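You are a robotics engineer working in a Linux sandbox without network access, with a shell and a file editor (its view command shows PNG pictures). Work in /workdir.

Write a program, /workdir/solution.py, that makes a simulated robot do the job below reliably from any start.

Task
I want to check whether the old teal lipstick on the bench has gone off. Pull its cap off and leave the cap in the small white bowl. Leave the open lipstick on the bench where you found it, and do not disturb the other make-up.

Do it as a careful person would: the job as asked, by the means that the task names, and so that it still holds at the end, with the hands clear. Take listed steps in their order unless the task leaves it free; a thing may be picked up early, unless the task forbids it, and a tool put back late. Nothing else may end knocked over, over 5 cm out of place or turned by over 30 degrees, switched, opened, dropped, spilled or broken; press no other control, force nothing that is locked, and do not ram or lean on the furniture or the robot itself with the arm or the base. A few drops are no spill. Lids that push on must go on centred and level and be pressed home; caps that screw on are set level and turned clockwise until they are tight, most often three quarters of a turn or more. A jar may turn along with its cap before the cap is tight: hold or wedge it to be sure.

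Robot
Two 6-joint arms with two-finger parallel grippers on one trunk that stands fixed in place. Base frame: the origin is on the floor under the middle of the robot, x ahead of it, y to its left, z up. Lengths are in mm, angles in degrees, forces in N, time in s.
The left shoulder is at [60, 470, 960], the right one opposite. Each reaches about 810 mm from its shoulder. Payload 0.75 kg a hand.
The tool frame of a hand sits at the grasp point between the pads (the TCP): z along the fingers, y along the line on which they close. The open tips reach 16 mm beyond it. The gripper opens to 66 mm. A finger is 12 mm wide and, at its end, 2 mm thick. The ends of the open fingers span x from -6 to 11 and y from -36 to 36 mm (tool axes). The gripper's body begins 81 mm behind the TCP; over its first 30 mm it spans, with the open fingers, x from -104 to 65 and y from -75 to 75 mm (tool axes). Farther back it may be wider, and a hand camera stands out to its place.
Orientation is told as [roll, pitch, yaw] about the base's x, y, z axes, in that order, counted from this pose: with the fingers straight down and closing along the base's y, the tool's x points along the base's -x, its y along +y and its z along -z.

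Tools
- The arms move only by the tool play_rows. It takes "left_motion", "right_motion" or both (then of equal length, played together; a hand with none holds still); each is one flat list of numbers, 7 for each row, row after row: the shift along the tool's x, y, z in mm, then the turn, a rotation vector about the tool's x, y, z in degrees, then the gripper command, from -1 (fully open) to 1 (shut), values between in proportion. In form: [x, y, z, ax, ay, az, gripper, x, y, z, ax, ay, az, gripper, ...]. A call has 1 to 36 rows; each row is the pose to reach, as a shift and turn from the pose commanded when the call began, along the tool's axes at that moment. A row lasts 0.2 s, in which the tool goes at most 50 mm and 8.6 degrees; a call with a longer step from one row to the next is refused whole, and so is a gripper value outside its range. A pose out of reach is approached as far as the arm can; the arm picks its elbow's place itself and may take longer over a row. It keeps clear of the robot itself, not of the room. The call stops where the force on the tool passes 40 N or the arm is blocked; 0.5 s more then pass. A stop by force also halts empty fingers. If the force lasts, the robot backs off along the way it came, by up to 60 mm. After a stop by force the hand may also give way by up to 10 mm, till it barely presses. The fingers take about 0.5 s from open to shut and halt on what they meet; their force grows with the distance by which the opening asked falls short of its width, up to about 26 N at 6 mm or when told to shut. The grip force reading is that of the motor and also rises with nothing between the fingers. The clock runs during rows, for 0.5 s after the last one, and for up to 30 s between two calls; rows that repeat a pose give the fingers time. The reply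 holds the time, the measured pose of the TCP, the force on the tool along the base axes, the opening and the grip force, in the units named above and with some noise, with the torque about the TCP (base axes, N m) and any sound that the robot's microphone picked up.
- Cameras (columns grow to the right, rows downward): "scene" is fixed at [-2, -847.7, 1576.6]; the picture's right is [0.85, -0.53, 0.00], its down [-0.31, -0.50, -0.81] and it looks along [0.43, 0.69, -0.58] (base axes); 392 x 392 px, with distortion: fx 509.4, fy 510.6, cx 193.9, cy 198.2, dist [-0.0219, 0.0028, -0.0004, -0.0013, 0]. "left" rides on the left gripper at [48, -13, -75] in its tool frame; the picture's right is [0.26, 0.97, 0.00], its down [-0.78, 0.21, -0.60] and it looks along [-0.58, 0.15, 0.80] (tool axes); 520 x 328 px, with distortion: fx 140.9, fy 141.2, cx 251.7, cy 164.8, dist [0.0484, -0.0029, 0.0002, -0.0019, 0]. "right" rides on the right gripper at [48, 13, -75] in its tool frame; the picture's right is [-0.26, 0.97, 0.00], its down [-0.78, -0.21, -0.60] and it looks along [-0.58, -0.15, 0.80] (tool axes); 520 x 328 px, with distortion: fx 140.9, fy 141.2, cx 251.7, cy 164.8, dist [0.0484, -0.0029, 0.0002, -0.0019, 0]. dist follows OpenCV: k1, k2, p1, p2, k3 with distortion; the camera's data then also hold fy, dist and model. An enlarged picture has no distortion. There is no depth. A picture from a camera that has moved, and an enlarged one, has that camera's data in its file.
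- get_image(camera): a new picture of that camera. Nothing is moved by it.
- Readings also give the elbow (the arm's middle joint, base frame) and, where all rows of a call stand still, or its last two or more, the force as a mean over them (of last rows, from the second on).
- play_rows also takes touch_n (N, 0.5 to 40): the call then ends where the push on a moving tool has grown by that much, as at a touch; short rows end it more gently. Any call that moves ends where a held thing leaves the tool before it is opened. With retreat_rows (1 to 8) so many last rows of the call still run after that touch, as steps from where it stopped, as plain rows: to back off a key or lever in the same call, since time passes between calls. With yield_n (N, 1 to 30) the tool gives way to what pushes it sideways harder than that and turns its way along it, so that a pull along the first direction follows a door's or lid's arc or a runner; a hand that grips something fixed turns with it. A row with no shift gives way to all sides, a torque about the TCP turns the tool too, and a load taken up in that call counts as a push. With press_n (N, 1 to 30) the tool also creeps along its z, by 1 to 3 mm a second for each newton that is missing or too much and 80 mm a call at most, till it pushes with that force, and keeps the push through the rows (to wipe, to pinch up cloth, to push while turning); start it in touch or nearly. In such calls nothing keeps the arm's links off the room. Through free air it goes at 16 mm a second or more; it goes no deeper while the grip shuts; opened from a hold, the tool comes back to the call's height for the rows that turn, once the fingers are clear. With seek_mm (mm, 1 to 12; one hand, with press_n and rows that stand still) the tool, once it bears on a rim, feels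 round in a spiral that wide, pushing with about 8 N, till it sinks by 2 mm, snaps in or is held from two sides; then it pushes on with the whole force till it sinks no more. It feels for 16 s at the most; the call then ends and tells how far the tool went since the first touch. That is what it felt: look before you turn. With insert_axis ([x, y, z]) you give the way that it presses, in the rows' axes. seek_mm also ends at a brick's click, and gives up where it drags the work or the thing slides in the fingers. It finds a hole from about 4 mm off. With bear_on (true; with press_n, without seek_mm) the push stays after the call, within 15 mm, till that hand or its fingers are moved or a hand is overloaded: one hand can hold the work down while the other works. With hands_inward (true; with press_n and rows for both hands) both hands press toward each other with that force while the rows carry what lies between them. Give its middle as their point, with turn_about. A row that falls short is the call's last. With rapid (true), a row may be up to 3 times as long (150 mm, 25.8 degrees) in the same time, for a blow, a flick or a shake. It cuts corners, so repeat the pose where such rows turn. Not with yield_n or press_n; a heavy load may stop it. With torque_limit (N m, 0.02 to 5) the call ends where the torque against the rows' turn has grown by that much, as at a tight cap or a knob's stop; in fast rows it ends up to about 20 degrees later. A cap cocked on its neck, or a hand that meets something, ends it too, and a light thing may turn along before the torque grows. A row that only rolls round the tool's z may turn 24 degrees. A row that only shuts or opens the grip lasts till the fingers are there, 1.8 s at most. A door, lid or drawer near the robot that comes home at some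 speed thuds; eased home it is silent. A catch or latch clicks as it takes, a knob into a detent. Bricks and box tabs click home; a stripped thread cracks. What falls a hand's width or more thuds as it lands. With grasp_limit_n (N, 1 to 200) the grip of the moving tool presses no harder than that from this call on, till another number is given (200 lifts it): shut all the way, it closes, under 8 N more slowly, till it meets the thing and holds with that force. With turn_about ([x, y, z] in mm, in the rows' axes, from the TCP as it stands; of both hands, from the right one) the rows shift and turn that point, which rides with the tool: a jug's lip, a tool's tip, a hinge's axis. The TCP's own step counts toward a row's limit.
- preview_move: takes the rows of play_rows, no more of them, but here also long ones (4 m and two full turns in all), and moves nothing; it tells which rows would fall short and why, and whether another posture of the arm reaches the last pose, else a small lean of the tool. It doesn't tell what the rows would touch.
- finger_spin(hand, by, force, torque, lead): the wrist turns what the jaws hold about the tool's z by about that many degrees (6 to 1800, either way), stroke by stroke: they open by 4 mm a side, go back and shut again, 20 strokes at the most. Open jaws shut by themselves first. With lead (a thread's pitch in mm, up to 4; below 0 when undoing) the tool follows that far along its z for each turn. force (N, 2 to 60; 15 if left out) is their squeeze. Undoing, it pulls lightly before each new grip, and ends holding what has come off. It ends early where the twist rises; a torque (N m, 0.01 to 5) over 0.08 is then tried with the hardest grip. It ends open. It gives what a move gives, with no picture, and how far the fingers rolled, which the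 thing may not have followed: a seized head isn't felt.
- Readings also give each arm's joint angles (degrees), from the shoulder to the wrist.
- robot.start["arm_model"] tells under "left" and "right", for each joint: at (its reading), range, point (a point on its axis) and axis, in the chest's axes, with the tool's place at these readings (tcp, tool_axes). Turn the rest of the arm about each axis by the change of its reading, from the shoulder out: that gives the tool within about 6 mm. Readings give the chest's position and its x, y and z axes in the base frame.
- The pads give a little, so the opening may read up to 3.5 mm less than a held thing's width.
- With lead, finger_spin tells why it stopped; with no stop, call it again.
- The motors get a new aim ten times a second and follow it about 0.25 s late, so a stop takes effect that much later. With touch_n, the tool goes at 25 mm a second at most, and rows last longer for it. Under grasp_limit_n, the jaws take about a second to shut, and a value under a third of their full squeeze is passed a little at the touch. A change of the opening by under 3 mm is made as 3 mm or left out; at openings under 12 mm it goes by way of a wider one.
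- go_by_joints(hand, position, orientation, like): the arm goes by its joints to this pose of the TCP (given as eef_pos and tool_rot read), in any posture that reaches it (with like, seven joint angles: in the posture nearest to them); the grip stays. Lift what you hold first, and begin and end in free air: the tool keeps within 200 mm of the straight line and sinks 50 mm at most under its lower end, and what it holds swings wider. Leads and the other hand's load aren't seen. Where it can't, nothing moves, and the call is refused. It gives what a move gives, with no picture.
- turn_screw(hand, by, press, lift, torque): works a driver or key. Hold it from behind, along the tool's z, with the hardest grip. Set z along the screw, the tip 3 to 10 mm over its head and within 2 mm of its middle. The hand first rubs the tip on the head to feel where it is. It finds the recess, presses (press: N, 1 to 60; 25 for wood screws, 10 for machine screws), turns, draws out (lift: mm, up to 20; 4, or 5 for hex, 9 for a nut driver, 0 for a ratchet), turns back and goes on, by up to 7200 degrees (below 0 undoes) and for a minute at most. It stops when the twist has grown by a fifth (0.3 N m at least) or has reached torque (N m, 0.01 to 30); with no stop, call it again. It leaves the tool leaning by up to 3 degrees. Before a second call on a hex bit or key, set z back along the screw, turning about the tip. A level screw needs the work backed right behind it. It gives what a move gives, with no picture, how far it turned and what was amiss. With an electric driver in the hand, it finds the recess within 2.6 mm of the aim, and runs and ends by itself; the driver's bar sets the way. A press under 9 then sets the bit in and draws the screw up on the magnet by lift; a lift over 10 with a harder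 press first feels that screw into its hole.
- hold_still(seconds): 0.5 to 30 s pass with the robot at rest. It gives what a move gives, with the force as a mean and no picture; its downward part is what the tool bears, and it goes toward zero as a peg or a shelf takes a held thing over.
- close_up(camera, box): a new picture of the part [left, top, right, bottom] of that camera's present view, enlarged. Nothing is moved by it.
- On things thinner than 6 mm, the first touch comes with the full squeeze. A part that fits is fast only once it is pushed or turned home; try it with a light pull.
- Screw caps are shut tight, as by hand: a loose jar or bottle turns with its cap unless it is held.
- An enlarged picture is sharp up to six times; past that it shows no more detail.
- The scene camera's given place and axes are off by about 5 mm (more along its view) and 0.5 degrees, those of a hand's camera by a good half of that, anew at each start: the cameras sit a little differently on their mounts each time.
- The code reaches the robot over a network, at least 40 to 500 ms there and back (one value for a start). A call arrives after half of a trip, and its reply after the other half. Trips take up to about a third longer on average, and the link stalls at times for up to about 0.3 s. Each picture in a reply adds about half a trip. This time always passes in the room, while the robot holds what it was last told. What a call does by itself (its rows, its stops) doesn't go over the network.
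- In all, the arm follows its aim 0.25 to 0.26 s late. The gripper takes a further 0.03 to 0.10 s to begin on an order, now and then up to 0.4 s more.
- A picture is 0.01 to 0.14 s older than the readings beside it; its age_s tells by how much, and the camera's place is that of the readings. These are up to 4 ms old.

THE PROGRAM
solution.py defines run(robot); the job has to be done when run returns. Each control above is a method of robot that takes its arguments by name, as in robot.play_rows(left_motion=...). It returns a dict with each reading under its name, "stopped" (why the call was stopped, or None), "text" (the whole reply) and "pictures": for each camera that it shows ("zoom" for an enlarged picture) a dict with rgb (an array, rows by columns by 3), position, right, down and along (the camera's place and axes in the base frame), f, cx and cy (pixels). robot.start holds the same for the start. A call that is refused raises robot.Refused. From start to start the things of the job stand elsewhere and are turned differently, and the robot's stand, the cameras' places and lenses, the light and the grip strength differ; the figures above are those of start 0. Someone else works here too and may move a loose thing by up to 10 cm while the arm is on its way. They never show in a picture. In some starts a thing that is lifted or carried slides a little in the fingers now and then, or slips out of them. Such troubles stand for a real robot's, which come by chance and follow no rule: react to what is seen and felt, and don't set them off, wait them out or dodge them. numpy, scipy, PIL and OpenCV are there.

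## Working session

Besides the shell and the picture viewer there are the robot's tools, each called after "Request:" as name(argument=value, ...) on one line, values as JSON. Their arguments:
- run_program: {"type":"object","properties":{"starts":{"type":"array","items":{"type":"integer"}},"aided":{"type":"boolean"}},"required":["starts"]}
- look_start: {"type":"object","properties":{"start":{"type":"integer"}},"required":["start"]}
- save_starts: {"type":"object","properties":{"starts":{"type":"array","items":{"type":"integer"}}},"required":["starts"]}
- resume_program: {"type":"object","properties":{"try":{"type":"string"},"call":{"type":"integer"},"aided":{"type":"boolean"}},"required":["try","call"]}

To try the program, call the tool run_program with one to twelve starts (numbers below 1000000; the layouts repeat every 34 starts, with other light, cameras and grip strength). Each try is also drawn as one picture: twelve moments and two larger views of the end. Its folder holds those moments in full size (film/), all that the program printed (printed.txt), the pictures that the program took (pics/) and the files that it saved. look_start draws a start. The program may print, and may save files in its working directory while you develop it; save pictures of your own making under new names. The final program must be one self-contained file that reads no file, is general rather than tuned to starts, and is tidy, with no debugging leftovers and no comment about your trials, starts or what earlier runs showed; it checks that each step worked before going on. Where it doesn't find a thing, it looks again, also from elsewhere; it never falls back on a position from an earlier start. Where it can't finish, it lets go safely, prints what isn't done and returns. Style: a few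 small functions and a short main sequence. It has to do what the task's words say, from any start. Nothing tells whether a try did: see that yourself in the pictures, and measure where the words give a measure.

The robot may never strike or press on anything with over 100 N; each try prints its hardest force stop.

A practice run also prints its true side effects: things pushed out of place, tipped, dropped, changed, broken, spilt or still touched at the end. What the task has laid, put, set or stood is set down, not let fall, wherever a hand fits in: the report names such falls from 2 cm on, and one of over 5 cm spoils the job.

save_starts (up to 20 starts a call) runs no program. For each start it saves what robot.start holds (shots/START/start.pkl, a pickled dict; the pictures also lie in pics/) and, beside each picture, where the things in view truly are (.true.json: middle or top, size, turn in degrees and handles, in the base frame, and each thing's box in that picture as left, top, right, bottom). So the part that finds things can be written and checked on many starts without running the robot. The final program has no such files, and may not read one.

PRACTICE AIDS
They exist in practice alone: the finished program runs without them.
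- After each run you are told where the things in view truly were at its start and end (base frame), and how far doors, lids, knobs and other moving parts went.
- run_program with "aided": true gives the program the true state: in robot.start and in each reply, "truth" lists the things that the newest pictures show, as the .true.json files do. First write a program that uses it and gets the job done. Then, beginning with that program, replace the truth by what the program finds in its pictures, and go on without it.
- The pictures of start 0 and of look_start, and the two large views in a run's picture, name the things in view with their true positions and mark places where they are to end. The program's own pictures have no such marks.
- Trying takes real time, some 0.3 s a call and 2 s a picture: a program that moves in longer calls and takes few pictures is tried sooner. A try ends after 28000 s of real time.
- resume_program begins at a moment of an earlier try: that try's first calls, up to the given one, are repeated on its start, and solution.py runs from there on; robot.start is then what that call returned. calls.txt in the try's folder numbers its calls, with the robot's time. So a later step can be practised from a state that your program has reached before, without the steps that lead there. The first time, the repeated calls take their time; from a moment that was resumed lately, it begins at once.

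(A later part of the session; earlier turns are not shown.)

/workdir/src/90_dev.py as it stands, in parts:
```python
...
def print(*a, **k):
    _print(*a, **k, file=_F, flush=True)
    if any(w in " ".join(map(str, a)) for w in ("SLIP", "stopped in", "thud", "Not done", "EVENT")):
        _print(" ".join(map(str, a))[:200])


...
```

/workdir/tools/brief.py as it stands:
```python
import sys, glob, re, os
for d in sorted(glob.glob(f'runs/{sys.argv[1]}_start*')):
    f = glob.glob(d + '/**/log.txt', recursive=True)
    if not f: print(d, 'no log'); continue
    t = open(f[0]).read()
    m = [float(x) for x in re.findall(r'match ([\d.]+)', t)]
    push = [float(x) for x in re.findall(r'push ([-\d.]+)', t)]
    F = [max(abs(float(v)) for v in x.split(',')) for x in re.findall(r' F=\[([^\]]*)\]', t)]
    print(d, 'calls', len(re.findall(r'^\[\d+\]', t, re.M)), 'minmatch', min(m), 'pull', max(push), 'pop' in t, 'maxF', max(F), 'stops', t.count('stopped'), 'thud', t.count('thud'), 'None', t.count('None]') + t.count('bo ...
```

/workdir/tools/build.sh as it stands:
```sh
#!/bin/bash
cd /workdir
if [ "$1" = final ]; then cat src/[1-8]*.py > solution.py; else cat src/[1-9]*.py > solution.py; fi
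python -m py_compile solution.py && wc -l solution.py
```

Request:
run_program(starts=[97,98,99,100,101,70001,123457,500012,777777,999983])

```text
start 97: the program ran to its end; ended at 66 s after 52 calls; force stops 0; side effects: none; picture: runs/020_start97/film.png
truly, at the start (base frame, mm): lipstick middle [530.0, -7.0, 749.0], turned -45.0 degrees; small bowl middle [518.0, -168.0, 756.0], turned -72.0 degrees; lipstick middle [523.0, 184.0, 745.0], turned -7.0 degrees; lipstick cap middle [527.0, 221.0, 745.0], turned -7.0 degrees; lipstick middle [523.0, 129.0, 744.0], turned -111.0 degrees; lipstick cap middle [558.0, 115.0, 744.0], turned -111.0 degrees; lipstick cap middle [530.0, -7.0, 787.0], turned -45.0 degrees; lipstick middle [568.0, 289.0, 745.0], turned -78.0 degrees; lip cream tube middle [481.0, 399.0, 745.0], turned -123.0 degrees; lip cream tube cap middle [525.0, 370.0, 745.0], turned -123.0 degrees; lipstick cap middle [605.0, 296.0, 745.0], turned -78.0 degrees; left bench drawer middle [334.0, 217.0, 631.0], slid to 0.0 (shut 0.0, open 320.0); lipstick middle [624.0, 69.0, 745.0], turned -64.0 degrees; lipstick cap middle [658.0, 86.0, 745.0], turned -64.0 degrees; lip colour pan middle [428.0, 499.0, 741.0], turned -51.0 degrees; lip liner middle [700.0, 254.0, 740.0], turned -131.0 degrees
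truly, at the end (base frame, mm): lipstick middle [530.0, -9.0, 749.0], turned -48.0 degrees; small bowl middle [518.0, -168.0, 756.0], turned -72.0 degrees; lipstick cap middle [518.0, -172.0, 765.0], turned -40.0 degrees; lipstick middle [523.0, 129.0, 744.0], turned -111.0 degrees; lipstick middle [523.0, 184.0, 745.0], turned -7.0 degrees; lipstick cap middle [558.0, 115.0, 744.0], turned -111.0 degrees; lipstick cap middle [527.0, 221.0, 745.0], turned -7.0 degrees; party pink lipstick sleeve middle [530.0, -9.0, 784.0], turned to 0.0 degrees (shut 0.0, open 300.0); lipstick middle [624.0, 69.0, 745.0], turned -64.0 degrees; lipstick middle [568.0, 289.0, 745.0], turned -78.0 degrees; lipstick cap middle [658.0, 86.0, 745.0], turned -64.0 degrees; lipstick cap middle [605.0, 296.0, 745.0], turned -78.0 degrees; lip liner middle [700.0, 254.0, 740.0], turned -131.0 degrees; lip cream tube cap middle [525.0, 370.0, 745.0], turned -123.0 degrees; lipstick middle [747.0, 122.0, 745.0], turned -173.0 degrees; lip liner cap middle [740.0, 220.0, 741.0], turned -131.0 degrees
truly, parts that move: left bench drawer slides from 0 (shut) to 320 (open) mm: 0 at the start, 0 to 0 on the way, 0 at the end; party pink lipstick sleeve turns from 0 (shut) to 300 (open) degrees: 0 at the start, 0 to 0 on the way, 0 at the end

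start 98: the program ran to its end; ended at 66 s after 49 calls; force stops 0; side effects: none; picture: runs/020_start98/film.png
truly, at the start (base frame, mm): lipstick middle [530.0, -7.0, 749.0], turned -45.0 degrees; small bowl middle [540.0, -145.0, 756.0], turned 8.0 degrees; lipstick middle [523.0, 129.0, 744.0], turned -111.0 degrees; lipstick cap middle [530.0, -7.0, 787.0], turned -45.0 degrees; lipstick middle [522.0, 184.0, 745.0], turned -7.0 degrees; lipstick cap middle [527.0, 222.0, 745.0], turned -7.0 degrees; lipstick cap middle [558.0, 115.0, 744.0], turned -111.0 degrees; left bench drawer middle [334.0, 217.0, 631.0], slid to 0.0 (shut 0.0, open 320.0); lipstick middle [568.0, 289.0, 745.0], turned -78.0 degrees; lipstick middle [624.0, 69.0, 745.0], turned -64.0 degrees; lip cream tube middle [481.0, 400.0, 745.0], turned -123.0 degrees; lip cream tube cap middle [525.0, 371.0, 745.0], turned -123.0 degrees; lipstick cap middle [604.0, 297.0, 745.0], turned -78.0 degrees; lipstick cap middle [658.0, 86.0, 745.0], turned -64.0 degrees
truly, at the end (base frame, mm): lipstick middle [531.0, -6.0, 749.0], turned -45.0 degrees; small bowl middle [540.0, -145.0, 756.0], turned 8.0 degrees; lipstick cap middle [540.0, -149.0, 765.0], turned -45.0 degrees; lipstick middle [523.0, 129.0, 744.0], turned -111.0 degrees; lipstick middle [522.0, 184.0, 745.0], turned -7.0 degrees; lipstick cap middle [558.0, 115.0, 744.0], turned -111.0 degrees; lipstick cap middle [527.0, 222.0, 745.0], turned -7.0 degrees; party pink lipstick tip middle [531.0, -6.0, 792.0], slid to 0.1 (shut 0.0, open 15.0); party pink lipstick sleeve middle [531.0, -6.0, 784.0], turned to 2.4 degrees (shut 0.0, open 300.0); lipstick middle [624.0, 69.0, 745.0], turned -64.0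 degrees; lipstick middle [568.0, 289.0, 745.0], turned -78.0 degrees; lipstick cap middle [658.0, 86.0, 745.0], turned -64.0 degrees; lipstick cap middle [604.0, 297.0, 745.0], turned -78.0 degrees; lip liner middle [700.0, 254.0, 740.0], turned -131.0 degrees; lip cream tube cap middle [525.0, 371.0, 745.0], turned -123.0 degrees; lipstick middle [747.0, 122.0, 745.0], turned -173.0 degrees
truly, parts that move: left bench drawer slides from 0 (shut) to 320 (open) mm: 0 at the start, 0 to 0 on the way, 0 at the end; party pink lipstick sleeve turns from 0 (shut) to 300 (open) degrees: 2.4 at the start, 2.4 to 2.4 on the way, 2.4 at the end; party pink lipstick tip slides from 0 (shut) to 15 (open) mm: 0.1 at the start, 0.1 to 0.1 on the way, 0.1 at the end

start 99: the program ran to its end; ended at 76 s after 54 calls; force stops 0; side effects: none; picture: runs/020_start99/film.png
truly, at the start (base frame, mm): lipstick middle [530.0, -7.0, 749.0], turned -45.0 degrees; small bowl middle [583.0, -217.0, 756.0], turned 112.0 degrees; lipstick cap middle [530.0, -7.0, 787.0], turned -45.0 degrees; lipstick middle [523.0, 184.0, 745.0], turned -7.0 degrees; lipstick middle [523.0, 129.0, 744.0], turned -111.0 degrees; lipstick cap middle [527.0, 221.0, 745.0], turned -7.0 degrees; lipstick cap middle [558.0, 115.0, 744.0], turned -111.0 degrees; lipstick middle [568.0, 289.0, 745.0], turned -78.0 degrees; lip cream tube middle [481.0, 399.0, 745.0], turned -123.0 degrees; left bench drawer middle [334.0, 217.0, 631.0], slid to 0.0 (shut 0.0, open 320.0); lip cream tube cap middle [525.0, 370.0, 745.0], turned -123.0 degrees; lipstick cap middle [605.0, 296.0, 745.0], turned -78.0 degrees; lipstick middle [624.0, 69.0, 745.0], turned -64.0 degrees
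truly, at the end (base frame, mm): lipstick middle [529.0, -7.0, 749.0], turned -46.0 degrees; small bowl middle [583.0, -217.0, 756.0], turned 111.0 degrees; lipstick cap middle [583.0, -220.0, 765.0], turned -41.0 degrees; lipstick middle [523.0, 129.0, 744.0], turned -111.0 degrees; lipstick middle [523.0, 184.0, 745.0], turned -7.0 degrees; lipstick cap middle [558.0, 115.0, 744.0], turned -111.0 degrees; lipstick cap middle [527.0, 221.0, 745.0], turned -7.0 degrees; party pink lipstick tip middle [529.0, -7.0, 792.0], slid to 0.1 (shut 0.0, open 15.0); party pink lipstick sleeve middle [529.0, -7.0, 784.0], turned to 1.5 degrees (shut 0.0, open 300.0); lipstick middle [624.0, 69.0, 745.0], turned -64.0 degrees; lipstick middle [568.0, 289.0, 745.0], turned -78.0 degrees; lipstick cap middle [658.0, 86.0, 745.0], turned -64.0 degrees; lipstick cap middle [605.0, 296.0, 745.0], turned -78.0 degrees; lip liner middle [700.0, 254.0, 740.0], turned -131.0 degrees; lipstick middle [747.0, 122.0, 745.0], turned -173.0 degrees; lip liner cap middle [740.0, 220.0, 741.0], turned -131.0 degrees
truly, parts that move: left bench drawer slides from 0 (shut) to 320 (open) mm: 0 at the start, 0 to 0 on the way, 0 at the end; party pink lipstick sleeve turns from 0 (shut) to 300 (open) degrees: 1.5 at the start, 1.5 to 1.5 on the way, 1.5 at the end; right bench drawer slides from 0 (shut) to 320 (open) mm: 0 at the start, 0 to 0 on the way, 0 at the end; party pink lipstick tip slides from 0 (shut) to 15 (open) mm: 0.1 at the start, 0.1 to 0.1 on the way, 0.1 at the end

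start 100: the program ran to its end; ended at 72 s after 49 calls; force stops 0; side effects: none; picture: runs/020_start100/film.png
truly, at the start (base frame, mm): lipstick middle [495.0, 28.0, 749.0], turned -45.0 degrees; small bowl middle [609.0, -152.0, 756.0], turned 175.0 degrees; lipstick middle [487.0, 219.0, 745.0], turned -7.0 degrees; lipstick middle [487.0, 164.0, 744.0], turned -111.0 degrees; lipstick cap middle [492.0, 257.0, 745.0], turned -7.0 degrees; lipstick cap middle [495.0, 28.0, 787.0], turned -45.0 degrees; lipstick cap middle [523.0, 150.0, 744.0], turned -111.0 degrees; lipstick middle [532.0, 324.0, 745.0], turned -78.0 degrees; lip cream tube cap middle [490.0, 406.0, 745.0], turned -123.0 degrees; lip cream tube middle [445.0, 435.0, 745.0], turned -123.0 degrees; lipstick cap middle [569.0, 332.0, 745.0], turned -78.0 degrees; lipstick middle [589.0, 104.0, 745.0], turned -64.0 degrees; lipstick cap middle [622.0, 121.0, 745.0], turned -64.0 degrees; left bench drawer middle [299.0, 253.0, 631.0], slid to 0.0 (shut 0.0, open 320.0); lip liner middle [665.0, 289.0, 740.0], turned -131.0 degrees; lip colour pan middle [392.0, 534.0, 741.0], turned -51.0 degrees
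truly, at the end (base frame, mm): lipstick middle [495.0, 28.0, 749.0], turned -45.0 degrees; small bowl middle [609.0, -152.0, 756.0], turned 175.0 degrees; lipstick middle [487.0, 164.0, 744.0], turned -111.0 degrees; lipstick cap middle [611.0, -154.0, 765.0], turned -45.0 degrees; lipstick middle [487.0, 219.0, 745.0], turned -7.0 degrees; lipstick cap middle [523.0, 150.0, 744.0], turned -111.0 degrees; lipstick cap middle [492.0, 257.0, 745.0], turned -7.0 degrees; party pink lipstick sleeve middle [495.0, 28.0, 784.0], turned to 0.0 degrees (shut 0.0, open 300.0); lipstick middle [589.0, 104.0, 745.0], turned -64.0 degrees; lipstick middle [532.0, 324.0, 745.0], turned -78.0 degrees; lipstick cap middle [622.0, 121.0, 745.0], turned -64.0 degrees; lipstick cap middle [569.0, 332.0, 745.0], turned -78.0 degrees; lip liner middle [665.0, 289.0, 740.0], turned -131.0 degrees; liquid lipstick middle [779.0, -110.0, 743.0], turned -21.0 degrees; lip cream tube cap middle [490.0, 406.0, 745.0], turned -123.0 degrees; lipstick middle [711.0, 157.0, 745.0], turned -173.0 degrees
truly, parts that move: left bench drawer slides from 0 (shut) to 320 (open) mm: 0 at the start, 0 to 0 on the way, 0 at the end; party pink lipstick sleeve turns from 0 (shut) to 300 (open) degrees: 0 at the start, 0 to 0 on the way, 0 at the end; right bench drawer slides from 0 (shut) to 320 (open) mm: 0 at the start, 0 to 0 on the way, 0 at the end

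start 101: the program ran to its end; ended at 63 s after 53 calls; force stops 0; side effects: none; picture: runs/020_start101/film.png
truly, at the start (base frame, mm): lipstick middle [566.0, 29.0, 749.0], turned -45.0 degrees; small bowl middle [527.0, -131.0, 756.0], turned -77.0 degrees; lipstick middle [558.0, 220.0, 745.0], turned -7.0 degrees; lipstick middle [558.0, 164.0, 744.0], turned -111.0 degrees; lipstick cap middle [562.0, 257.0, 745.0], turned -7.0 degrees; lipstick cap middle [566.0, 29.0, 787.0], turned -45.0 degrees; lipstick cap middle [593.0, 151.0, 744.0], turned -111.0 degrees; lipstick middle [603.0, 324.0, 745.0], turned -78.0 degrees; lip cream tube middle [516.0, 435.0, 745.0], turned -123.0 degrees; lip cream tube cap middle [561.0, 406.0, 745.0], turned -123.0 degrees; left bench drawer middle [369.0, 253.0, 631.0], slid to 0.0 (shut 0.0, open 320.0); lipstick cap middle [640.0, 332.0, 745.0], turned -78.0 degrees; lipstick middle [659.0, 105.0, 745.0], turned -64.0 degrees; lipstick cap middle [693.0, 121.0, 745.0], turned -64.0 degrees; lip colour pan middle [463.0, 534.0, 741.0], turned -51.0 degrees; lip liner middle [735.0, 290.0, 740.0], turned -131.0 degrees
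truly, at the end (base frame, mm): lipstick middle [566.0, 28.0, 749.0], turned -45.0 degrees; small bowl middle [527.0, -131.0, 756.0], turned -77.0 degrees; lipstick middle [558.0, 164.0, 744.0], turned -111.0 degrees; lipstick cap middle [527.0, -134.0, 765.0], turned -34.0 degrees; lipstick middle [558.0, 220.0, 745.0], turned -7.0 degrees; lipstick cap middle [593.0, 151.0, 744.0], turned -111.0 degrees; lipstick cap middle [562.0, 257.0, 745.0], turned -7.0 degrees; party pink lipstick sleeve middle [566.0, 28.0, 784.0], turned to -0.0 degrees (shut 0.0, open 300.0); lipstick middle [659.0, 105.0, 745.0], turned -64.0 degrees; lipstick middle [603.0, 324.0, 745.0], turned -78.0 degrees; lipstick cap middle [693.0, 121.0, 745.0], turned -64.0 degrees; lipstick cap middle [640.0, 332.0, 745.0], turned -78.0 degrees; lip liner middle [735.0, 290.0, 740.0], turned -131.0 degrees; lip cream tube cap middle [561.0, 406.0, 745.0], turned -123.0 degrees; lipstick middle [782.0, 158.0, 745.0], turned -173.0 degrees; lip liner cap middle [775.0, 255.0, 741.0], turned -131.0 degrees
truly, parts that move: left bench drawer slides from 0 (shut) to 320 (open) mm: 0 at the start, 0 to 0 on the way, 0 at the end; party pink lipstick sleeve turns from 0 (shut) to 300 (open) degrees: -0 at the start, -0 to -0 on the way, -0 at the end

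start 70001: the program ran to its end; ended at 67 s after 52 calls; force stops 0; side effects: none; picture: runs/020_start70001/film.png
truly, at the start (base frame, mm): lipstick middle [530.0, -7.0, 749.0], turned -45.0 degrees; small bowl middle [518.0, -168.0, 756.0], turned -72.0 degrees; lipstick cap middle [530.0, -7.0, 787.0], turned -45.0 degrees; lipstick middle [523.0, 129.0, 744.0], turned -111.0 degrees; lipstick middle [523.0, 184.0, 745.0], turned -7.0 degrees; lipstick cap middle [527.0, 221.0, 745.0], turned -7.0 degrees; lipstick cap middle [558.0, 115.0, 744.0], turned -111.0 degrees; lipstick middle [568.0, 289.0, 745.0], turned -78.0 degrees; lipstick middle [624.0, 69.0, 745.0], turned -64.0 degrees; left bench drawer middle [334.0, 217.0, 631.0], slid to 0.0 (shut 0.0, open 320.0); lip cream tube middle [481.0, 399.0, 745.0], turned -123.0 degrees; lip cream tube cap middle [525.0, 370.0, 745.0], turned -123.0 degrees; lipstick cap middle [605.0, 296.0, 745.0], turned -78.0 degrees
truly, at the end (base frame, mm): lipstick middle [530.0, -7.0, 749.0], turned -45.0 degrees; small bowl middle [518.0, -168.0, 756.0], turned -72.0 degrees; lipstick middle [523.0, 129.0, 744.0], turned -111.0 degrees; lipstick middle [523.0, 184.0, 745.0], turned -7.0 degrees; lipstick cap middle [519.0, -168.0, 765.0], turned -45.0 degrees; lipstick cap middle [558.0, 115.0, 744.0], turned -111.0 degrees; lipstick cap middle [527.0, 221.0, 745.0], turned -7.0 degrees; party pink lipstick sleeve middle [530.0, -7.0, 784.0], turned to 0.0 degrees (shut 0.0, open 300.0); lipstick middle [624.0, 69.0, 745.0], turned -64.0 degrees; lipstick middle [568.0, 289.0, 745.0], turned -78.0 degrees; lipstick cap middle [658.0, 86.0, 745.0], turned -64.0 degrees; lipstick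 cap middle [605.0, 296.0, 745.0], turned -78.0 degrees; lip liner middle [700.0, 254.0, 740.0], turned -131.0 degrees; lip cream tube cap middle [525.0, 370.0, 745.0], turned -123.0 degrees; lipstick middle [747.0, 122.0, 745.0], turned -173.0 degrees; lip liner cap middle [740.0, 220.0, 741.0], turned -131.0 degrees
truly, parts that move: left bench drawer slides from 0 (shut) to 320 (open) mm: 0 at the start, 0 to 0 on the way, 0 at the end; party pink lipstick sleeve turns from 0 (shut) to 300 (open) degrees: 0 at the start, 0 to 0 on the way, 0 at the end

start 123457: the program ran to its end; ended at 86 s after 53 calls; force stops 0; side effects: none; picture: runs/020_start123457/film.png
truly, at the start (base frame, mm): lipstick middle [530.0, -7.0, 749.0], turned -45.0 degrees; small bowl middle [599.0, -216.0, 756.0], turned 2.0 degrees; lipstick cap middle [530.0, -7.0, 787.0], turned -45.0 degrees; lipstick middle [523.0, 129.0, 744.0], turned -111.0 degrees; lipstick middle [523.0, 184.0, 745.0], turned -7.0 degrees; lipstick cap middle [527.0, 221.0, 745.0], turned -7.0 degrees; lipstick cap middle [558.0, 115.0, 744.0], turned -111.0 degrees; lipstick middle [568.0, 289.0, 745.0], turned -78.0 degrees; lipstick middle [624.0, 69.0, 745.0], turned -64.0 degrees; left bench drawer middle [334.0, 217.0, 631.0], slid to 0.0 (shut 0.0, open 320.0); lip cream tube cap middle [525.0, 370.0, 745.0], turned -123.0 degrees; lip cream tube middle [481.0, 399.0, 745.0], turned -123.0 degrees; lipstick cap middle [605.0, 296.0, 745.0], turned -78.0 degrees; lipstick cap middle [658.0, 86.0, 745.0], turned -64.0 degrees
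truly, at the end (base frame, mm): lipstick middle [531.0, -7.0, 749.0], turned -45.0 degrees; small bowl middle [599.0, -216.0, 756.0], turned 2.0 degrees; lipstick cap middle [599.0, -216.0, 765.0], turned -45.0 degrees; lipstick middle [523.0, 129.0, 744.0], turned -111.0 degrees; lipstick middle [523.0, 184.0, 745.0], turned -7.0 degrees; lipstick cap middle [558.0, 115.0, 744.0], turned -111.0 degrees; lipstick cap middle [527.0, 221.0, 745.0], turned -7.0 degrees; party pink lipstick sleeve middle [531.0, -7.0, 784.0], turned to 0.0 degrees (shut 0.0, open 300.0); lipstick middle [624.0, 69.0, 745.0], turned -64.0 degrees; lipstick middle [568.0, 289.0, 745.0], turned -78.0 degrees; lipstick cap middle [658.0, 86.0, 745.0], turned -64.0 degrees; lipstick cap middle [605.0, 296.0, 745.0], turned -78.0 degrees; lip liner middle [700.0, 254.0, 740.0], turned -131.0 degrees; lip cream tube cap middle [525.0, 370.0, 745.0], turned -123.0 degrees; lipstick middle [747.0, 122.0, 745.0], turned -173.0 degrees; lip liner cap middle [740.0, 220.0, 741.0], turned -131.0 degrees
truly, parts that move: left bench drawer slides from 0 (shut) to 320 (open) mm: 0 at the start, 0 to 0 on the way, 0 at the end; party pink lipstick sleeve turns from 0 (shut) to 300 (open) degrees: 0 at the start, 0 to 0 on the way, 0 at the end; right bench drawer slides from 0 (shut) to 320 (open) mm: 0 at the start, 0 to 0 on the way, 0 at the end

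start 500012: the program ran to its end; ended at 68 s after 56 calls; force stops 0; side effects: none; picture: runs/020_start500012/film.png
truly, at the start (base frame, mm): lipstick middle [530.0, -7.0, 749.0], turned -45.0 degrees; small bowl middle [588.0, -141.0, 756.0], turned 47.0 degrees; lipstick middle [523.0, 184.0, 745.0], turned -7.0 degrees; lipstick middle [523.0, 129.0, 744.0], turned -111.0 degrees; lipstick cap middle [527.0, 221.0, 745.0], turned -7.0 degrees; lipstick cap middle [530.0, -7.0, 787.0], turned -45.0 degrees; lipstick cap middle [558.0, 115.0, 744.0], turned -111.0 degrees; lipstick middle [568.0, 289.0, 745.0], turned -78.0 degrees; lip cream tube cap middle [525.0, 370.0, 745.0], turned -123.0 degrees; lip cream tube middle [481.0, 399.0, 745.0], turned -123.0 degrees; lipstick middle [624.0, 69.0, 745.0], turned -64.0 degrees; lipstick cap middle [605.0, 296.0, 745.0], turned -78.0 degrees; left bench drawer middle [334.0, 217.0, 631.0], slid to 0.0 (shut 0.0, open 320.0); lipstick cap middle [658.0, 86.0, 745.0], turned -64.0 degrees; lip liner middle [700.0, 254.0, 740.0], turned -131.0 degrees; lip colour pan middle [428.0, 499.0, 741.0], turned -51.0 degrees
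truly, at the end (base frame, mm): lipstick middle [533.0, -5.0, 749.0], turned -45.0 degrees; small bowl middle [589.0, -141.0, 756.0], turned 47.0 degrees; lipstick cap middle [588.0, -144.0, 765.0], turned -45.0 degrees; lipstick middle [523.0, 129.0, 744.0], turned -111.0 degrees; lipstick middle [523.0, 184.0, 745.0], turned -7.0 degrees; lipstick cap middle [558.0, 115.0, 744.0], turned -111.0 degrees; lipstick cap middle [527.0, 221.0, 745.0], turned -7.0 degrees; party pink lipstick sleeve middle [533.0, -5.0, 784.0], turned to 0.0 degrees (shut 0.0, open 300.0); lipstick middle [624.0, 69.0, 745.0], turned -64.0 degrees; lipstick middle [568.0, 289.0, 745.0], turned -78.0 degrees; lipstick cap middle [658.0, 86.0, 745.0], turned -64.0 degrees; lipstick cap middle [605.0, 296.0, 745.0], turned -78.0 degrees; lip liner middle [700.0, 254.0, 740.0], turned -131.0 degrees; lip cream tube cap middle [525.0, 370.0, 745.0], turned -123.0 degrees; liquid lipstick middle [814.0, -145.0, 743.0], turned -21.0 degrees; lipstick middle [747.0, 122.0, 745.0], turned -173.0 degrees
truly, parts that move: left bench drawer slides from 0 (shut) to 320 (open) mm: 0 at the start, 0 to 0 on the way, 0 at the end; party pink lipstick sleeve turns from 0 (shut) to 300 (open) degrees: 0 at the start, 0 to 0 on the way, 0 at the end

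start 777777: the program ran to its end; ended at 64 s after 50 calls; force stops 0; side effects: none; picture: runs/020_start777777/film.png
truly, at the start (base frame, mm): lipstick middle [530.0, -7.0, 749.0], turned -45.0 degrees; small bowl middle [514.0, -152.0, 756.0], turned 168.0 degrees; lipstick middle [523.0, 184.0, 745.0], turned -7.0 degrees; lipstick middle [523.0, 129.0, 744.0], turned -111.0 degrees; lipstick cap middle [527.0, 221.0, 745.0], turned -7.0 degrees; lipstick cap middle [530.0, -7.0, 787.0], turned -45.0 degrees; lipstick cap middle [558.0, 115.0, 744.0], turned -111.0 degrees; lipstick middle [568.0, 289.0, 745.0], turned -78.0 degrees; lip cream tube cap middle [525.0, 370.0, 745.0], turned -123.0 degrees; lip cream tube middle [481.0, 399.0, 745.0], turned -123.0 degrees; lipstick middle [624.0, 69.0, 745.0], turned -64.0 degrees; left bench drawer middle [334.0, 217.0, 631.0], slid to 0.0 (shut 0.0, open 320.0); lipstick cap middle [605.0, 296.0, 745.0], turned -78.0 degrees; lipstick cap middle [658.0, 86.0, 745.0], turned -64.0 degrees; lip liner middle [700.0, 254.0, 740.0], turned -131.0 degrees; lip colour pan middle [428.0, 499.0, 741.0], turned -51.0 degrees
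truly, at the end (base frame, mm): lipstick middle [530.0, -7.0, 749.0], turned -45.0 degrees; small bowl middle [514.0, -152.0, 756.0], turned 168.0 degrees; lipstick cap middle [514.0, -155.0, 765.0], turned -45.0 degrees; lipstick middle [523.0, 129.0, 744.0], turned -111.0 degrees; lipstick middle [523.0, 184.0, 745.0], turned -7.0 degrees; lipstick cap middle [558.0, 115.0, 744.0], turned -111.0 degrees; lipstick cap middle [527.0, 221.0, 745.0], turned -7.0 degrees; party pink lipstick sleeve middle [530.0, -7.0, 784.0], turned to 0.0 degrees (shut 0.0, open 300.0); lipstick middle [624.0, 69.0, 745.0], turned -64.0 degrees; lipstick middle [568.0, 289.0, 745.0], turned -78.0 degrees; lipstick cap middle [658.0, 86.0, 745.0], turned -64.0 degrees; lipstick cap middle [605.0, 296.0, 745.0], turned -78.0 degrees; lip liner middle [700.0, 254.0, 740.0], turned -131.0 degrees; lipstick middle [747.0, 122.0, 745.0], turned -173.0 degrees; lip liner cap middle [740.0, 220.0, 741.0], turned -131.0 degrees; lipstick cap middle [751.0, 85.0, 745.0], turned -173.0 degrees
truly, parts that move: left bench drawer slides from 0 (shut) to 320 (open) mm: 0 at the start, 0 to 0 on the way, 0 at the end; party pink lipstick sleeve turns from 0 (shut) to 300 (open) degrees: 0 at the start, 0 to 0 on the way, 0 at the end

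start 999983: the program ran to its end; ended at 77 s after 50 calls; force stops 0; side effects: none; picture: runs/020_start999983/film.png
truly, at the start (base frame, mm): lipstick middle [566.0, 28.0, 749.0], turned -45.0 degrees; small bowl middle [692.0, -158.0, 756.0], turned 152.0 degrees; lipstick middle [558.0, 219.0, 745.0], turned -7.0 degrees; lipstick middle [558.0, 164.0, 744.0], turned -111.0 degrees; lipstick cap middle [562.0, 257.0, 745.0], turned -7.0 degrees; lipstick cap middle [566.0, 28.0, 787.0], turned -45.0 degrees; lipstick cap middle [593.0, 150.0, 744.0], turned -111.0 degrees; lipstick middle [603.0, 324.0, 745.0], turned -78.0 degrees; left bench drawer middle [369.0, 253.0, 631.0], slid to 0.0 (shut 0.0, open 320.0); lip cream tube middle [516.0, 435.0, 745.0], turned -123.0 degrees; lip cream tube cap middle [561.0, 406.0, 745.0], turned -123.0 degrees; lipstick cap middle [640.0, 332.0, 745.0], turned -78.0 degrees; lipstick middle [659.0, 104.0, 745.0], turned -64.0 degrees; lipstick cap middle [693.0, 121.0, 745.0], turned -64.0 degrees; lip colour pan middle [463.0, 534.0, 741.0], turned -51.0 degrees
truly, at the end (base frame, mm): lipstick middle [563.0, 26.0, 749.0], turned -46.0 degrees; small bowl middle [692.0, -158.0, 756.0], turned 152.0 degrees; lipstick cap middle [691.0, -162.0, 765.0], turned -61.0 degrees; lipstick middle [558.0, 164.0, 744.0], turned -111.0 degrees; lipstick middle [558.0, 219.0, 745.0], turned -7.0 degrees; lipstick cap middle [593.0, 150.0, 744.0], turned -111.0 degrees; lipstick cap middle [562.0, 257.0, 745.0], turned -7.0 degrees; party pink lipstick tip middle [563.0, 27.0, 791.0], slid to -0.0 (shut 0.0, open 15.0); party pink lipstick sleeve middle [563.0, 26.0, 784.0], turned to 0.0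 degrees (shut 0.0, open 300.0); lipstick middle [659.0, 104.0, 745.0], turned -64.0 degrees; lipstick middle [603.0, 324.0, 745.0], turned -78.0 degrees; lipstick cap middle [693.0, 121.0, 745.0], turned -64.0 degrees; lipstick cap middle [640.0, 332.0, 745.0], turned -78.0 degrees; lip liner middle [736.0, 289.0, 740.0], turned -131.0 degrees; lip cream tube cap middle [561.0, 406.0, 745.0], turned -123.0 degrees; lipstick middle [782.0, 157.0, 745.0], turned -173.0 degrees
truly, parts that move: left bench drawer slides from 0 (shut) to 320 (open) mm: 0 at the start, 0 to 0 on the way, 0 at the end; party pink lipstick sleeve turns from 0 (shut) to 300 (open) degrees: 0 at the start, 0 to 0 on the way, 0 at the end; right bench drawer slides from 0 (shut) to 320 (open) mm: 0 at the start, 0 to 0 on the way, 0 at the end; party pink lipstick tip slides from 0 (shut) to 15 (open) mm: -0 at the start, -0 to -0 on the way, -0 at the end
```

```bash
cd /workdir && python tools/brief.py 020 && cat runs/020_start*/printed.txt | head -20; grep -c "" runs/020_start123457/log.txt; grep -E "^\[[0-9]+\] t=" runs/020_start123457/log.txt | cut -c1-110 | head -50
```

```text
runs/020_start100 calls 49 minmatch 0.72 pull 9.5 True maxF 25.9 stops 0 thud 0 None 0
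runs/020_start101 calls 53 minmatch 0.76 pull 12.0 True maxF 24.9 stops 0 thud 0 None 0
runs/020_start123457 calls 53 minmatch 0.62 pull 12.0 True maxF 22.7 stops 0 thud 0 None 0
runs/020_start500012 calls 56 minmatch 0.61 pull 17.0 True maxF 23.5 stops 0 thud 0 None 0
runs/020_start70001 calls 52 minmatch 0.67 pull 12.0 True maxF 22.5 stops 0 thud 0 None 0
runs/020_start777777 calls 50 minmatch 0.85 pull 9.5 True maxF 22.1 stops 0 thud 0 None 0
runs/020_start97 calls 52 minmatch 0.67 pull 12.0 True maxF 21.1 stops 0 thud 0 None 0
runs/020_start98 calls 49 minmatch 0.78 pull 9.5 True maxF 20.7 stops 0 thud 0 None 0
runs/020_start99 calls 54 minmatch 0.82 pull 14.5 True maxF 23.3 stops 0 thud 0 None 0
runs/020_start999983 calls 50 minmatch 0.72 pull 9.5 True maxF 28.4 stops 0 thud 0 None 0
109
[2] t=6.6 move<hover<find_lipstick<open_lipstick R p=[527.1, -81.4, 859.5] r=[1.4, -55.0, 83.8] F=[-15.7, -7.0
[3] t=12.6 move<hover<find_lipstick<open_lipstick L p=[528.2, 61.4, 859.2] r=[-1.1, -47.7, -84.1] F=[-19.9, 10
[8] t=17.9 move<take<open_lipstick R p=[544.1, -44.2, 837.1] r=[6.5, -56.5, 79.8] F=[-17.6, -9.6, 3.9] w=65.9 
[10] t=20.5 move<take<open_lipstick R p=[541.8, -29.0, 829.4] r=[7.3, -57.1, 79.0] F=[-16.1, -10.8, 6.3] w=65.
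[12] t=22.9 move<take<open_lipstick R p=[542.8, -20.9, 822.5] r=[7.6, -57.2, 78.7] F=[-17.7, -11.9, 6.1] w=65.
[14] t=25.4 grip<take<open_lipstick R p=[543.3, -20.5, 822.5] r=[7.2, -57.3, 79.0] F=[-18.1, -11.5, 6.1] w=21.
[15] t=26.8 push<take<open_lipstick R p=[543.4, -20.7, 822.5] r=[7.2, -57.3, 79.0] F=[-6.7, -1.9, 3.2] w=21.5 
[16] t=28.9 move<take<open_lipstick L p=[535.4, 18.3, 782.5] r=[-1.2, -47.7, -84.3] F=[-18.0, 13.0, 7.1] w=65.
[18] t=31.5 move<take<open_lipstick L p=[533.8, 10.8, 773.1] r=[-1.3, -47.7, -84.2] F=[-18.8, 13.6, 7.2] w=65.
[20] t=34.0 move<take<open_lipstick L p=[536.2, 2.3, 765.4] r=[-1.8, -47.6, -83.7] F=[-20.9, 14.8, 7.1] w=65.9
[22] t=36.5 move<nudge<take<open_lipstick L p=[535.7, 1.9, 764.6] r=[-1.8, -47.6, -83.7] F=[-2.0, 1.2, 4.4] w=
[24] t=39.0 grip<take<open_lipstick L p=[534.9, 2.0, 763.9] r=[-2.4, -47.5, -83.4] F=[-13.6, 8.6, 5.9] w=20.7 
[25] t=40.3 push<take<open_lipstick L p=[534.9, 2.0, 763.9] r=[-2.5, -47.4, -83.3] F=[-14.0, 8.3, 4.2] w=20.7 
[26] t=41.6 push<pull_cap<open_lipstick L p=[534.8, 2.0, 763.9] r=[-2.5, -47.5, -83.4] F=[5.1, -4.1, 1.8] w=20
[27] t=43.0 push<pull_cap<open_lipstick R p=[543.9, -21.2, 822.6] r=[7.7, -57.2, 78.5] F=[2.1, 0.2, -9.2] w=21
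[28] t=44.3 push<pull_cap<open_lipstick L p=[535.0, 1.9, 764.2] r=[-2.7, -47.7, -83.2] F=[3.2, -1.4, 2.8] w=20
[29] t=45.6 push<pull_cap<open_lipstick R p=[544.1, -21.0, 822.9] r=[7.5, -57.2, 78.7] F=[13.9, 7.5, -12.2] w=
[30] t=47.0 push<pull_cap<open_lipstick L p=[535.4, 1.5, 764.8] r=[-2.6, -47.8, -83.3] F=[10.5, -5.9, 4.8] w=2
[31] t=48.2 push<pull_cap<open_lipstick R p=[545.4, -19.9, 828.7] r=[7.4, -57.9, 78.5] F=[-1.1, -1.7, -9.5] w=
[32] t=49.6 push<pull_cap<open_lipstick L p=[536.8, 3.4, 763.9] r=[-2.6, -47.7, -82.9] F=[19.5, -10.1, 0.5] w=
[33] t=52.5 move<pull_cap<open_lipstick R p=[543.6, -21.2, 873.2] r=[7.3, -56.9, 78.9] F=[15.0, 9.7, -8.9] w=2
[34] t=54.2 move<pull_cap<open_lipstick R p=[542.6, -21.7, 877.9] r=[7.9, -56.5, 78.4] F=[3.4, 3.1, -8.4] w=21
[35] t=56.6 move<pull_cap<open_lipstick R p=[536.1, -100.2, 881.0] r=[8.1, -57.2, 78.2] F=[17.6, 9.3, -7.3] w=
[36] t=58.1 grip<let_go<open_lipstick L p=[534.9, 2.5, 762.9] r=[-2.1, -47.3, -83.6] F=[9.4, -4.5, 0.2] w=50.0
[37] t=60.1 move<let_go<open_lipstick L p=[532.9, 3.6, 787.2] r=[-3.2, -47.0, -82.6] F=[21.6, -15.4, -10.8] w=
[38] t=62.5 move<let_go<open_lipstick L p=[529.7, 63.2, 865.1] r=[-3.5, -47.2, -82.3] F=[19.4, -12.4, -6.4] w=
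[40] t=65.2 move<hover L p=[520.0, 149.4, 874.3] r=[-1.7, -48.0, -84.0] F=[17.9, -8.1, -5.5] w=50.0 g=0.0   
[41] t=68.7 move<hover<search<stow_cap R p=[591.9, -297.3, 880.2] r=[7.2, -57.9, 79.1] F=[-18.0, 1.2, 2.8] w=2
[43] t=71.3 move<hover<set_in_bowl<stow_cap R p=[614.0, -248.4, 855.9] r=[7.2, -56.6, 79.3] F=[-5.0, -2.5, 3.6
[45] t=73.8 move<hover<set_in_bowl<stow_cap R p=[609.9, -231.2, 846.9] r=[8.2, -56.7, 78.1] F=[1.3, 0.0, 3.5] 
[46] t=76.2 move<hover<set_in_bowl<stow_cap R p=[611.8, -229.3, 801.9] r=[7.7, -57.3, 78.5] F=[-16.0, -3.4, 9.
[47] t=77.8 grip<let_go<set_in_bowl<stow_cap R p=[610.7, -229.1, 796.9] r=[8.0, -57.2, 78.3] F=[-12.6, -1.9, 6
[48] t=79.7 move<let_go<set_in_bowl<stow_cap R p=[607.3, -230.8, 814.3] r=[8.4, -56.7, 77.8] F=[22.7, 3.4, -9.
[49] t=81.7 move<let_go<set_in_bowl<stow_cap R p=[603.1, -289.4, 866.4] r=[8.5, -57.0, 77.9] F=[22.6, 2.3, -8.
[50] t=83.5 move<hover<search<stow_cap R p=[607.2, -307.6, 875.1] r=[8.1, -56.7, 78.2] F=[2.8, 1.4, -7.8] w=32
```

View /workdir/runs/020_start999983/film.png

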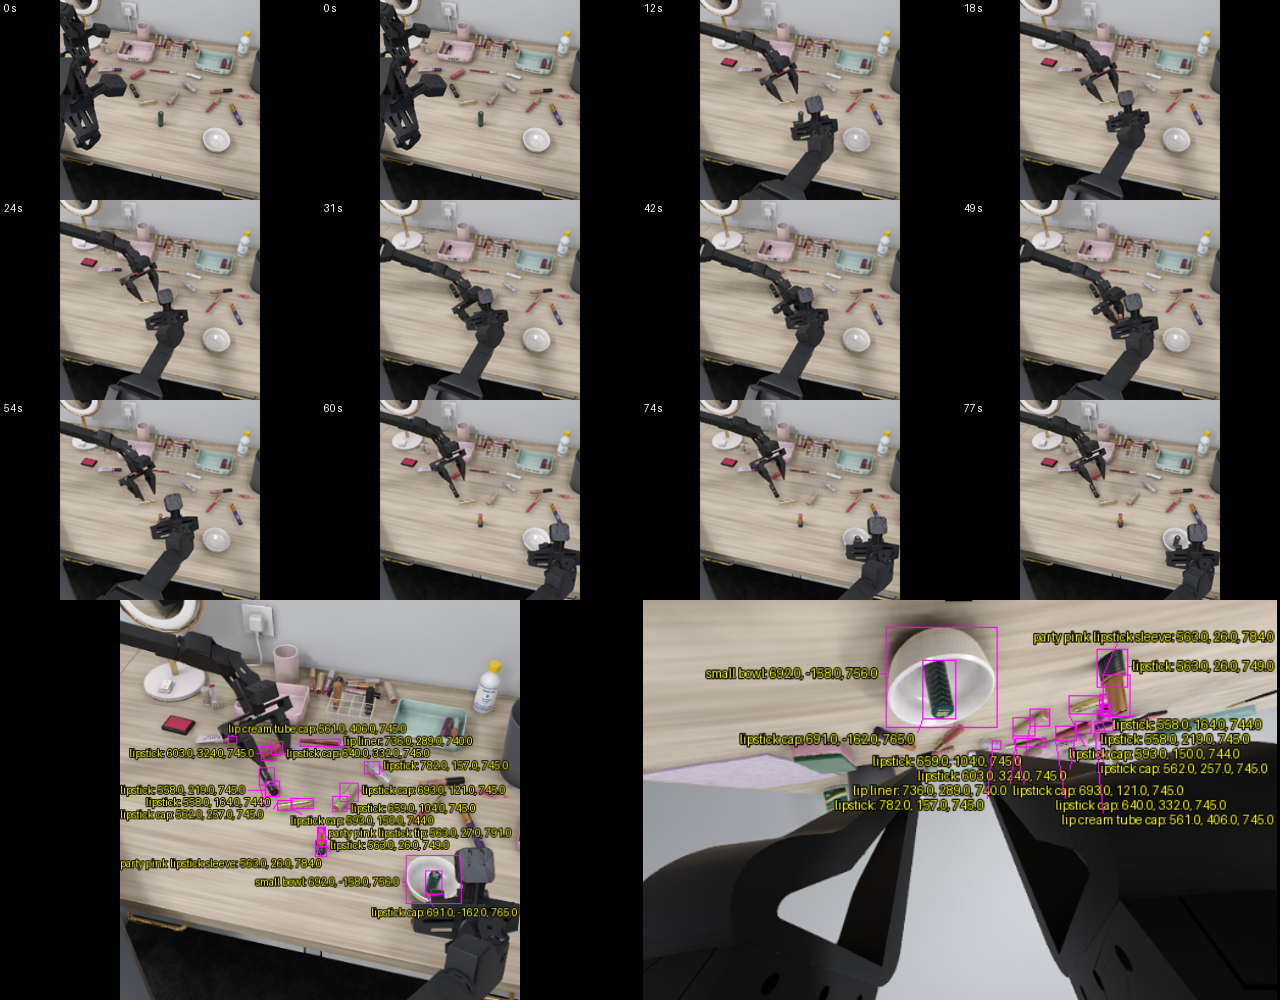

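```bash
cd /workdir && for d in runs/020_start* runs/017_start* runs/016_start*; do awk -v d=$(basename $d) '/^\[/{last=$1" "$2" "$3" "$4} /match/{ if ($NF<0.80) print d, last, $0 }' $d/log.txt; done | sed -E 's/<open_lipstick//; s/<stow_cap//; s/ +/ /g' | cut -c1-170
```

```text
020_start100 [40] look<set_in_bowl get_image right fit13 [ 609.4 -154.4 778.1] d=[ -0.7 -10.5 2.8] match 0.72
020_start100 [47] look<search get_image right fit14 [ 610.1 -156.1 781.2] d=[ 4. -4.2 -2.2] match 0.78
020_start101 [44] look<set_in_bowl get_image right fit14 [ 535.8 -137.2 782.7] d=[ 3. -7.3 1.6] match 0.76
020_start123457 [42] look<search get_image right fit13 [ 614.7 -224.1 791.6] d=[-1.4 -2.8 -3. ] match 0.74
020_start123457 [44] look<set_in_bowl get_image right fit14 [ 610.9 -222.5 787.3] d=[ 0.3 -10.5 1.7] match 0.62
020_start123457 [51] look<search get_image right fit15 [ 614.2 -223.8 790.9] d=[-0.5 0.2 -3.7] match 0.64
020_start500012 [9] look<measure_lipstick<take close_up right fit5 [545.4 -11.3 748.1 -0.3 0.2] d=[-2. 0.5 0.3 -0.3 0.2] match 0.75
020_start500012 [11] look<measure_lipstick<take close_up right fit6 [543.6 -12.1 748. 0.1 0. ] d=[-1.3 -1.1 -0.2 0.1 0. ] match 0.77
020_start500012 [45] look<search get_image right fit13 [ 606. -153. 795.4] d=[-4.9 0.3 0.7] match 0.78
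020_start500012 [47] look<set_in_bowl get_image right fit14 [ 601.5 -148.6 789.3] d=[-0.4 -7.6 -0.2] match 0.64
020_start500012 [54] look<search get_image right fit15 [ 605.8 -148. 792.4] d=[-0.1 -3. -2.3] match 0.61
020_start70001 [43] look<set_in_bowl get_image right fit13 [ 520.1 -169.5 777.2] d=[-4.4 -7.2 0.2] match 0.67
020_start97 [43] look<set_in_bowl get_image right fit13 [ 520.3 -170. 778.2] d=[ 3.2 -9.5 2.4] match 0.67
020_start98 [38] look<search get_image right fit12 [ 528.6 -147.3 772.5] d=[ 4.3 3.9 -2.6] match 0.78
020_start999983 [41] look<set_in_bowl get_image right fit13 [ 687. -154.9 773.5] d=[-5. -7.6 4.3] match 0.72
017_start2030 [44] look<search get_image right fit14 [ 417.6 -170.9 768.8] d=[ 2.4 -12. 5.6] match 0.74
017_start2030 [46] look<set_in_bowl get_image right fit15 [ 418.2 -169.1 766.9] d=[ -3.4 -10.2 4.1] match 0.65
017_start3031 [17] look<measure_lipstick<take close_up left fit8 [493.7 28.7 733.5 0. -0. ] d=[ 2.5 6.3 0.8 0. -0. ] match 0.78
017_start3031 [42] look<set_in_bowl get_image right fit13 [ 519.5 -127.4 772. ] d=[-3.4 -9.7 4. ] match 0.79
017_start4032 [40] look<search get_image right fit12 [ 557.2 -171.4 790.2] d=[-7.4 -1. -1.4] match 0.57
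017_start4032 [42] look<set_in_bowl get_image right fit13 [ 556.1 -173.5 789.7] d=[-1.1 1.9 -6.5] match 0.61
017_start4032 [49] look<search get_image right fit14 [ 557. -173.1 791.7] d=[-0.2 -5.8 0.2] match 0.62
017_start5033 [40] look<search get_image right fit13 [448.2 -84.5 787.7] d=[-4.4 0.8 0. ] match 0.72
017_start5033 [42] look<set_in_bowl get_image right fit14 [445. -81.8 785.6] d=[-7.2 -9.3 3.9] match 0.68
017_start5033 [49] look<search get_image right fit15 [449.6 -88. 789.6] d=[-6.6 -3.5 1.9] match 0.75
017_start6001 [11] look<measure_lipstick<take close_up right fit6 [493.3 -38.4 733.9 0. 0.1] d=[-0.4 0.1 -0.6 0. 0.1] match 0.77
017_start6001 [41] look<set_in_bowl get_image right fit13 [ 618. -244.9 774.4] d=[ 2.5 10.9 -8.4] match 0.76
016_start18 [7] look<measure_lipstick<find_lipstick close_up right fit4 [511.8 26.9 754.6 2.4 -3.6] d=[-17.2 -72.1 19.6 2.4 -3.6] match 0.56
016_start18 [17] look<measure_lipstick<take close_up right fit10 [509.6 21.9 747.3 0.2 0.1] d=[-1.4 -0.3 -0.5 0.2 0.1] match 0.78
016_start18 [25] look<measure_lipstick<take close_up left fit13 [493.2 22.7 736.1 -0. 0. ] d=[ 0.8 -0.5 -1. -0. 0. ] match 0.77
016_start18 [46] look<see_bowl get_image right fit17 [ 586.7 -138.8 750.6] d=[-1.3 1.2 -3.1] match 0.65
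016_start18 [48] look<see_bowl get_image right fit18 [ 581.1 -136.1 748.2] d=[ 2.3 10.7 -8.4] match 0.58
016_start19 [43] look<see_bowl get_image right fit12 [ 502.1 -146. 735.1] d=[-4.5 -9.5 2.4] match 0.79
016_start20 [38] look<see_bowl get_image right fit11 [ 557.7 -171.5 749.3] d=[-2.3 -3.5 -2.9] match 0.69
016_start20 [40] look<see_bowl get_image right fit12 [ 556.3 -174.5 749.7] d=[-1.4 5. -5.6] match 0.72
016_start21 [19] look<measure_lipstick<take close_up left fit9 [515.3 -17.7 723.8 0.2 0. ] d=[ 1.6 0.4 -0.1 0.2 0. ] match 0.78
016_start21 [46] look<see_bowl get_image right fit13 [ 581.5 -239.6 739.8] d=[ -4.7 -11.2 4.8] match 0.67
016_start22 [5] look<find_lipstick get_image right fit2 [-1.9 -2.2 3.5] d=[-1.9 -2.2 3.5] match 0.45
016_start24 [41] look<see_bowl get_image right fit11 [ 417.6 -170.4 726.4] d=[ -2.4 -14.4 5. ] match 0.75
016_start24 [43] look<see_bowl get_image right fit12 [ 417.9 -169.5 727. ] d=[ -3.6 -15.2 6.6] match 0.76
016_start26 [5] look<measure_lipstick<find_lipstick close_up left fit2 [576. 25.7 737. 0.3 -1.4] d=[ 5. -10.3 2. 0.3 -1.4] match 0.63
016_start26 [45] look<see_bowl get_image right fit14 [ 535.3 -104.3 741.6] d=[-4. -9.9 3.3] match 0.65
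016_start28 [40] look<see_bowl get_image right fit11 [ 655. -258.7 733.8] d=[ 3. 9.3 -4. ] match 0.75
```

```bash
cd /workdir && cat > src/95_faults.py <<'EOF'


def _shift(robot, name, nth, by):
    """Practice only: the n-th result of this function is off, as if the thing had been moved since."""
    real, count = globals()[name], [0]

    def wrong(*a, **k):
        r = real(*a, **k)
        count[0] += 1
        if count[0] == nth and r is not None:
            print("EVENT test shift", name, by)
            return [p + [*by, 0] for p in r] if isinstance(r, list) else r + [*by, 0]
        return r
    globals()[name] = wrong


_FAULTS = {
    0: [(_shift, "spot_lipstick", 1, (0, 100)), (_shift, "measure_bowl", 1, (0, -100))],
    4: [(_shift, "spot_lipstick", 1, (0, -100)), (_shift, "measure_bowl", 1, (0, 100))],
    6: [(_shift, "spot_lipstick", 1, (-100, 0)), (_shift, "measure_bowl", 2, (-90, 0))],
    8: [(_shift, "find_lipstick", 1, (-70, -60)), (_shift, "measure_bowl", 2, (0, -90))],
    10: [(_shift, "find_lipstick", 1, (25, 0)), (_shift, "measure_bowl", 3, (20, -90))],
    12: [(_shift, "find_lipstick", 1, (-12, -14)), ("move<hover<search", "right", 1, 0.7)],
}
EOF
tools/build.sh
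```

```text
781 solution.py
```

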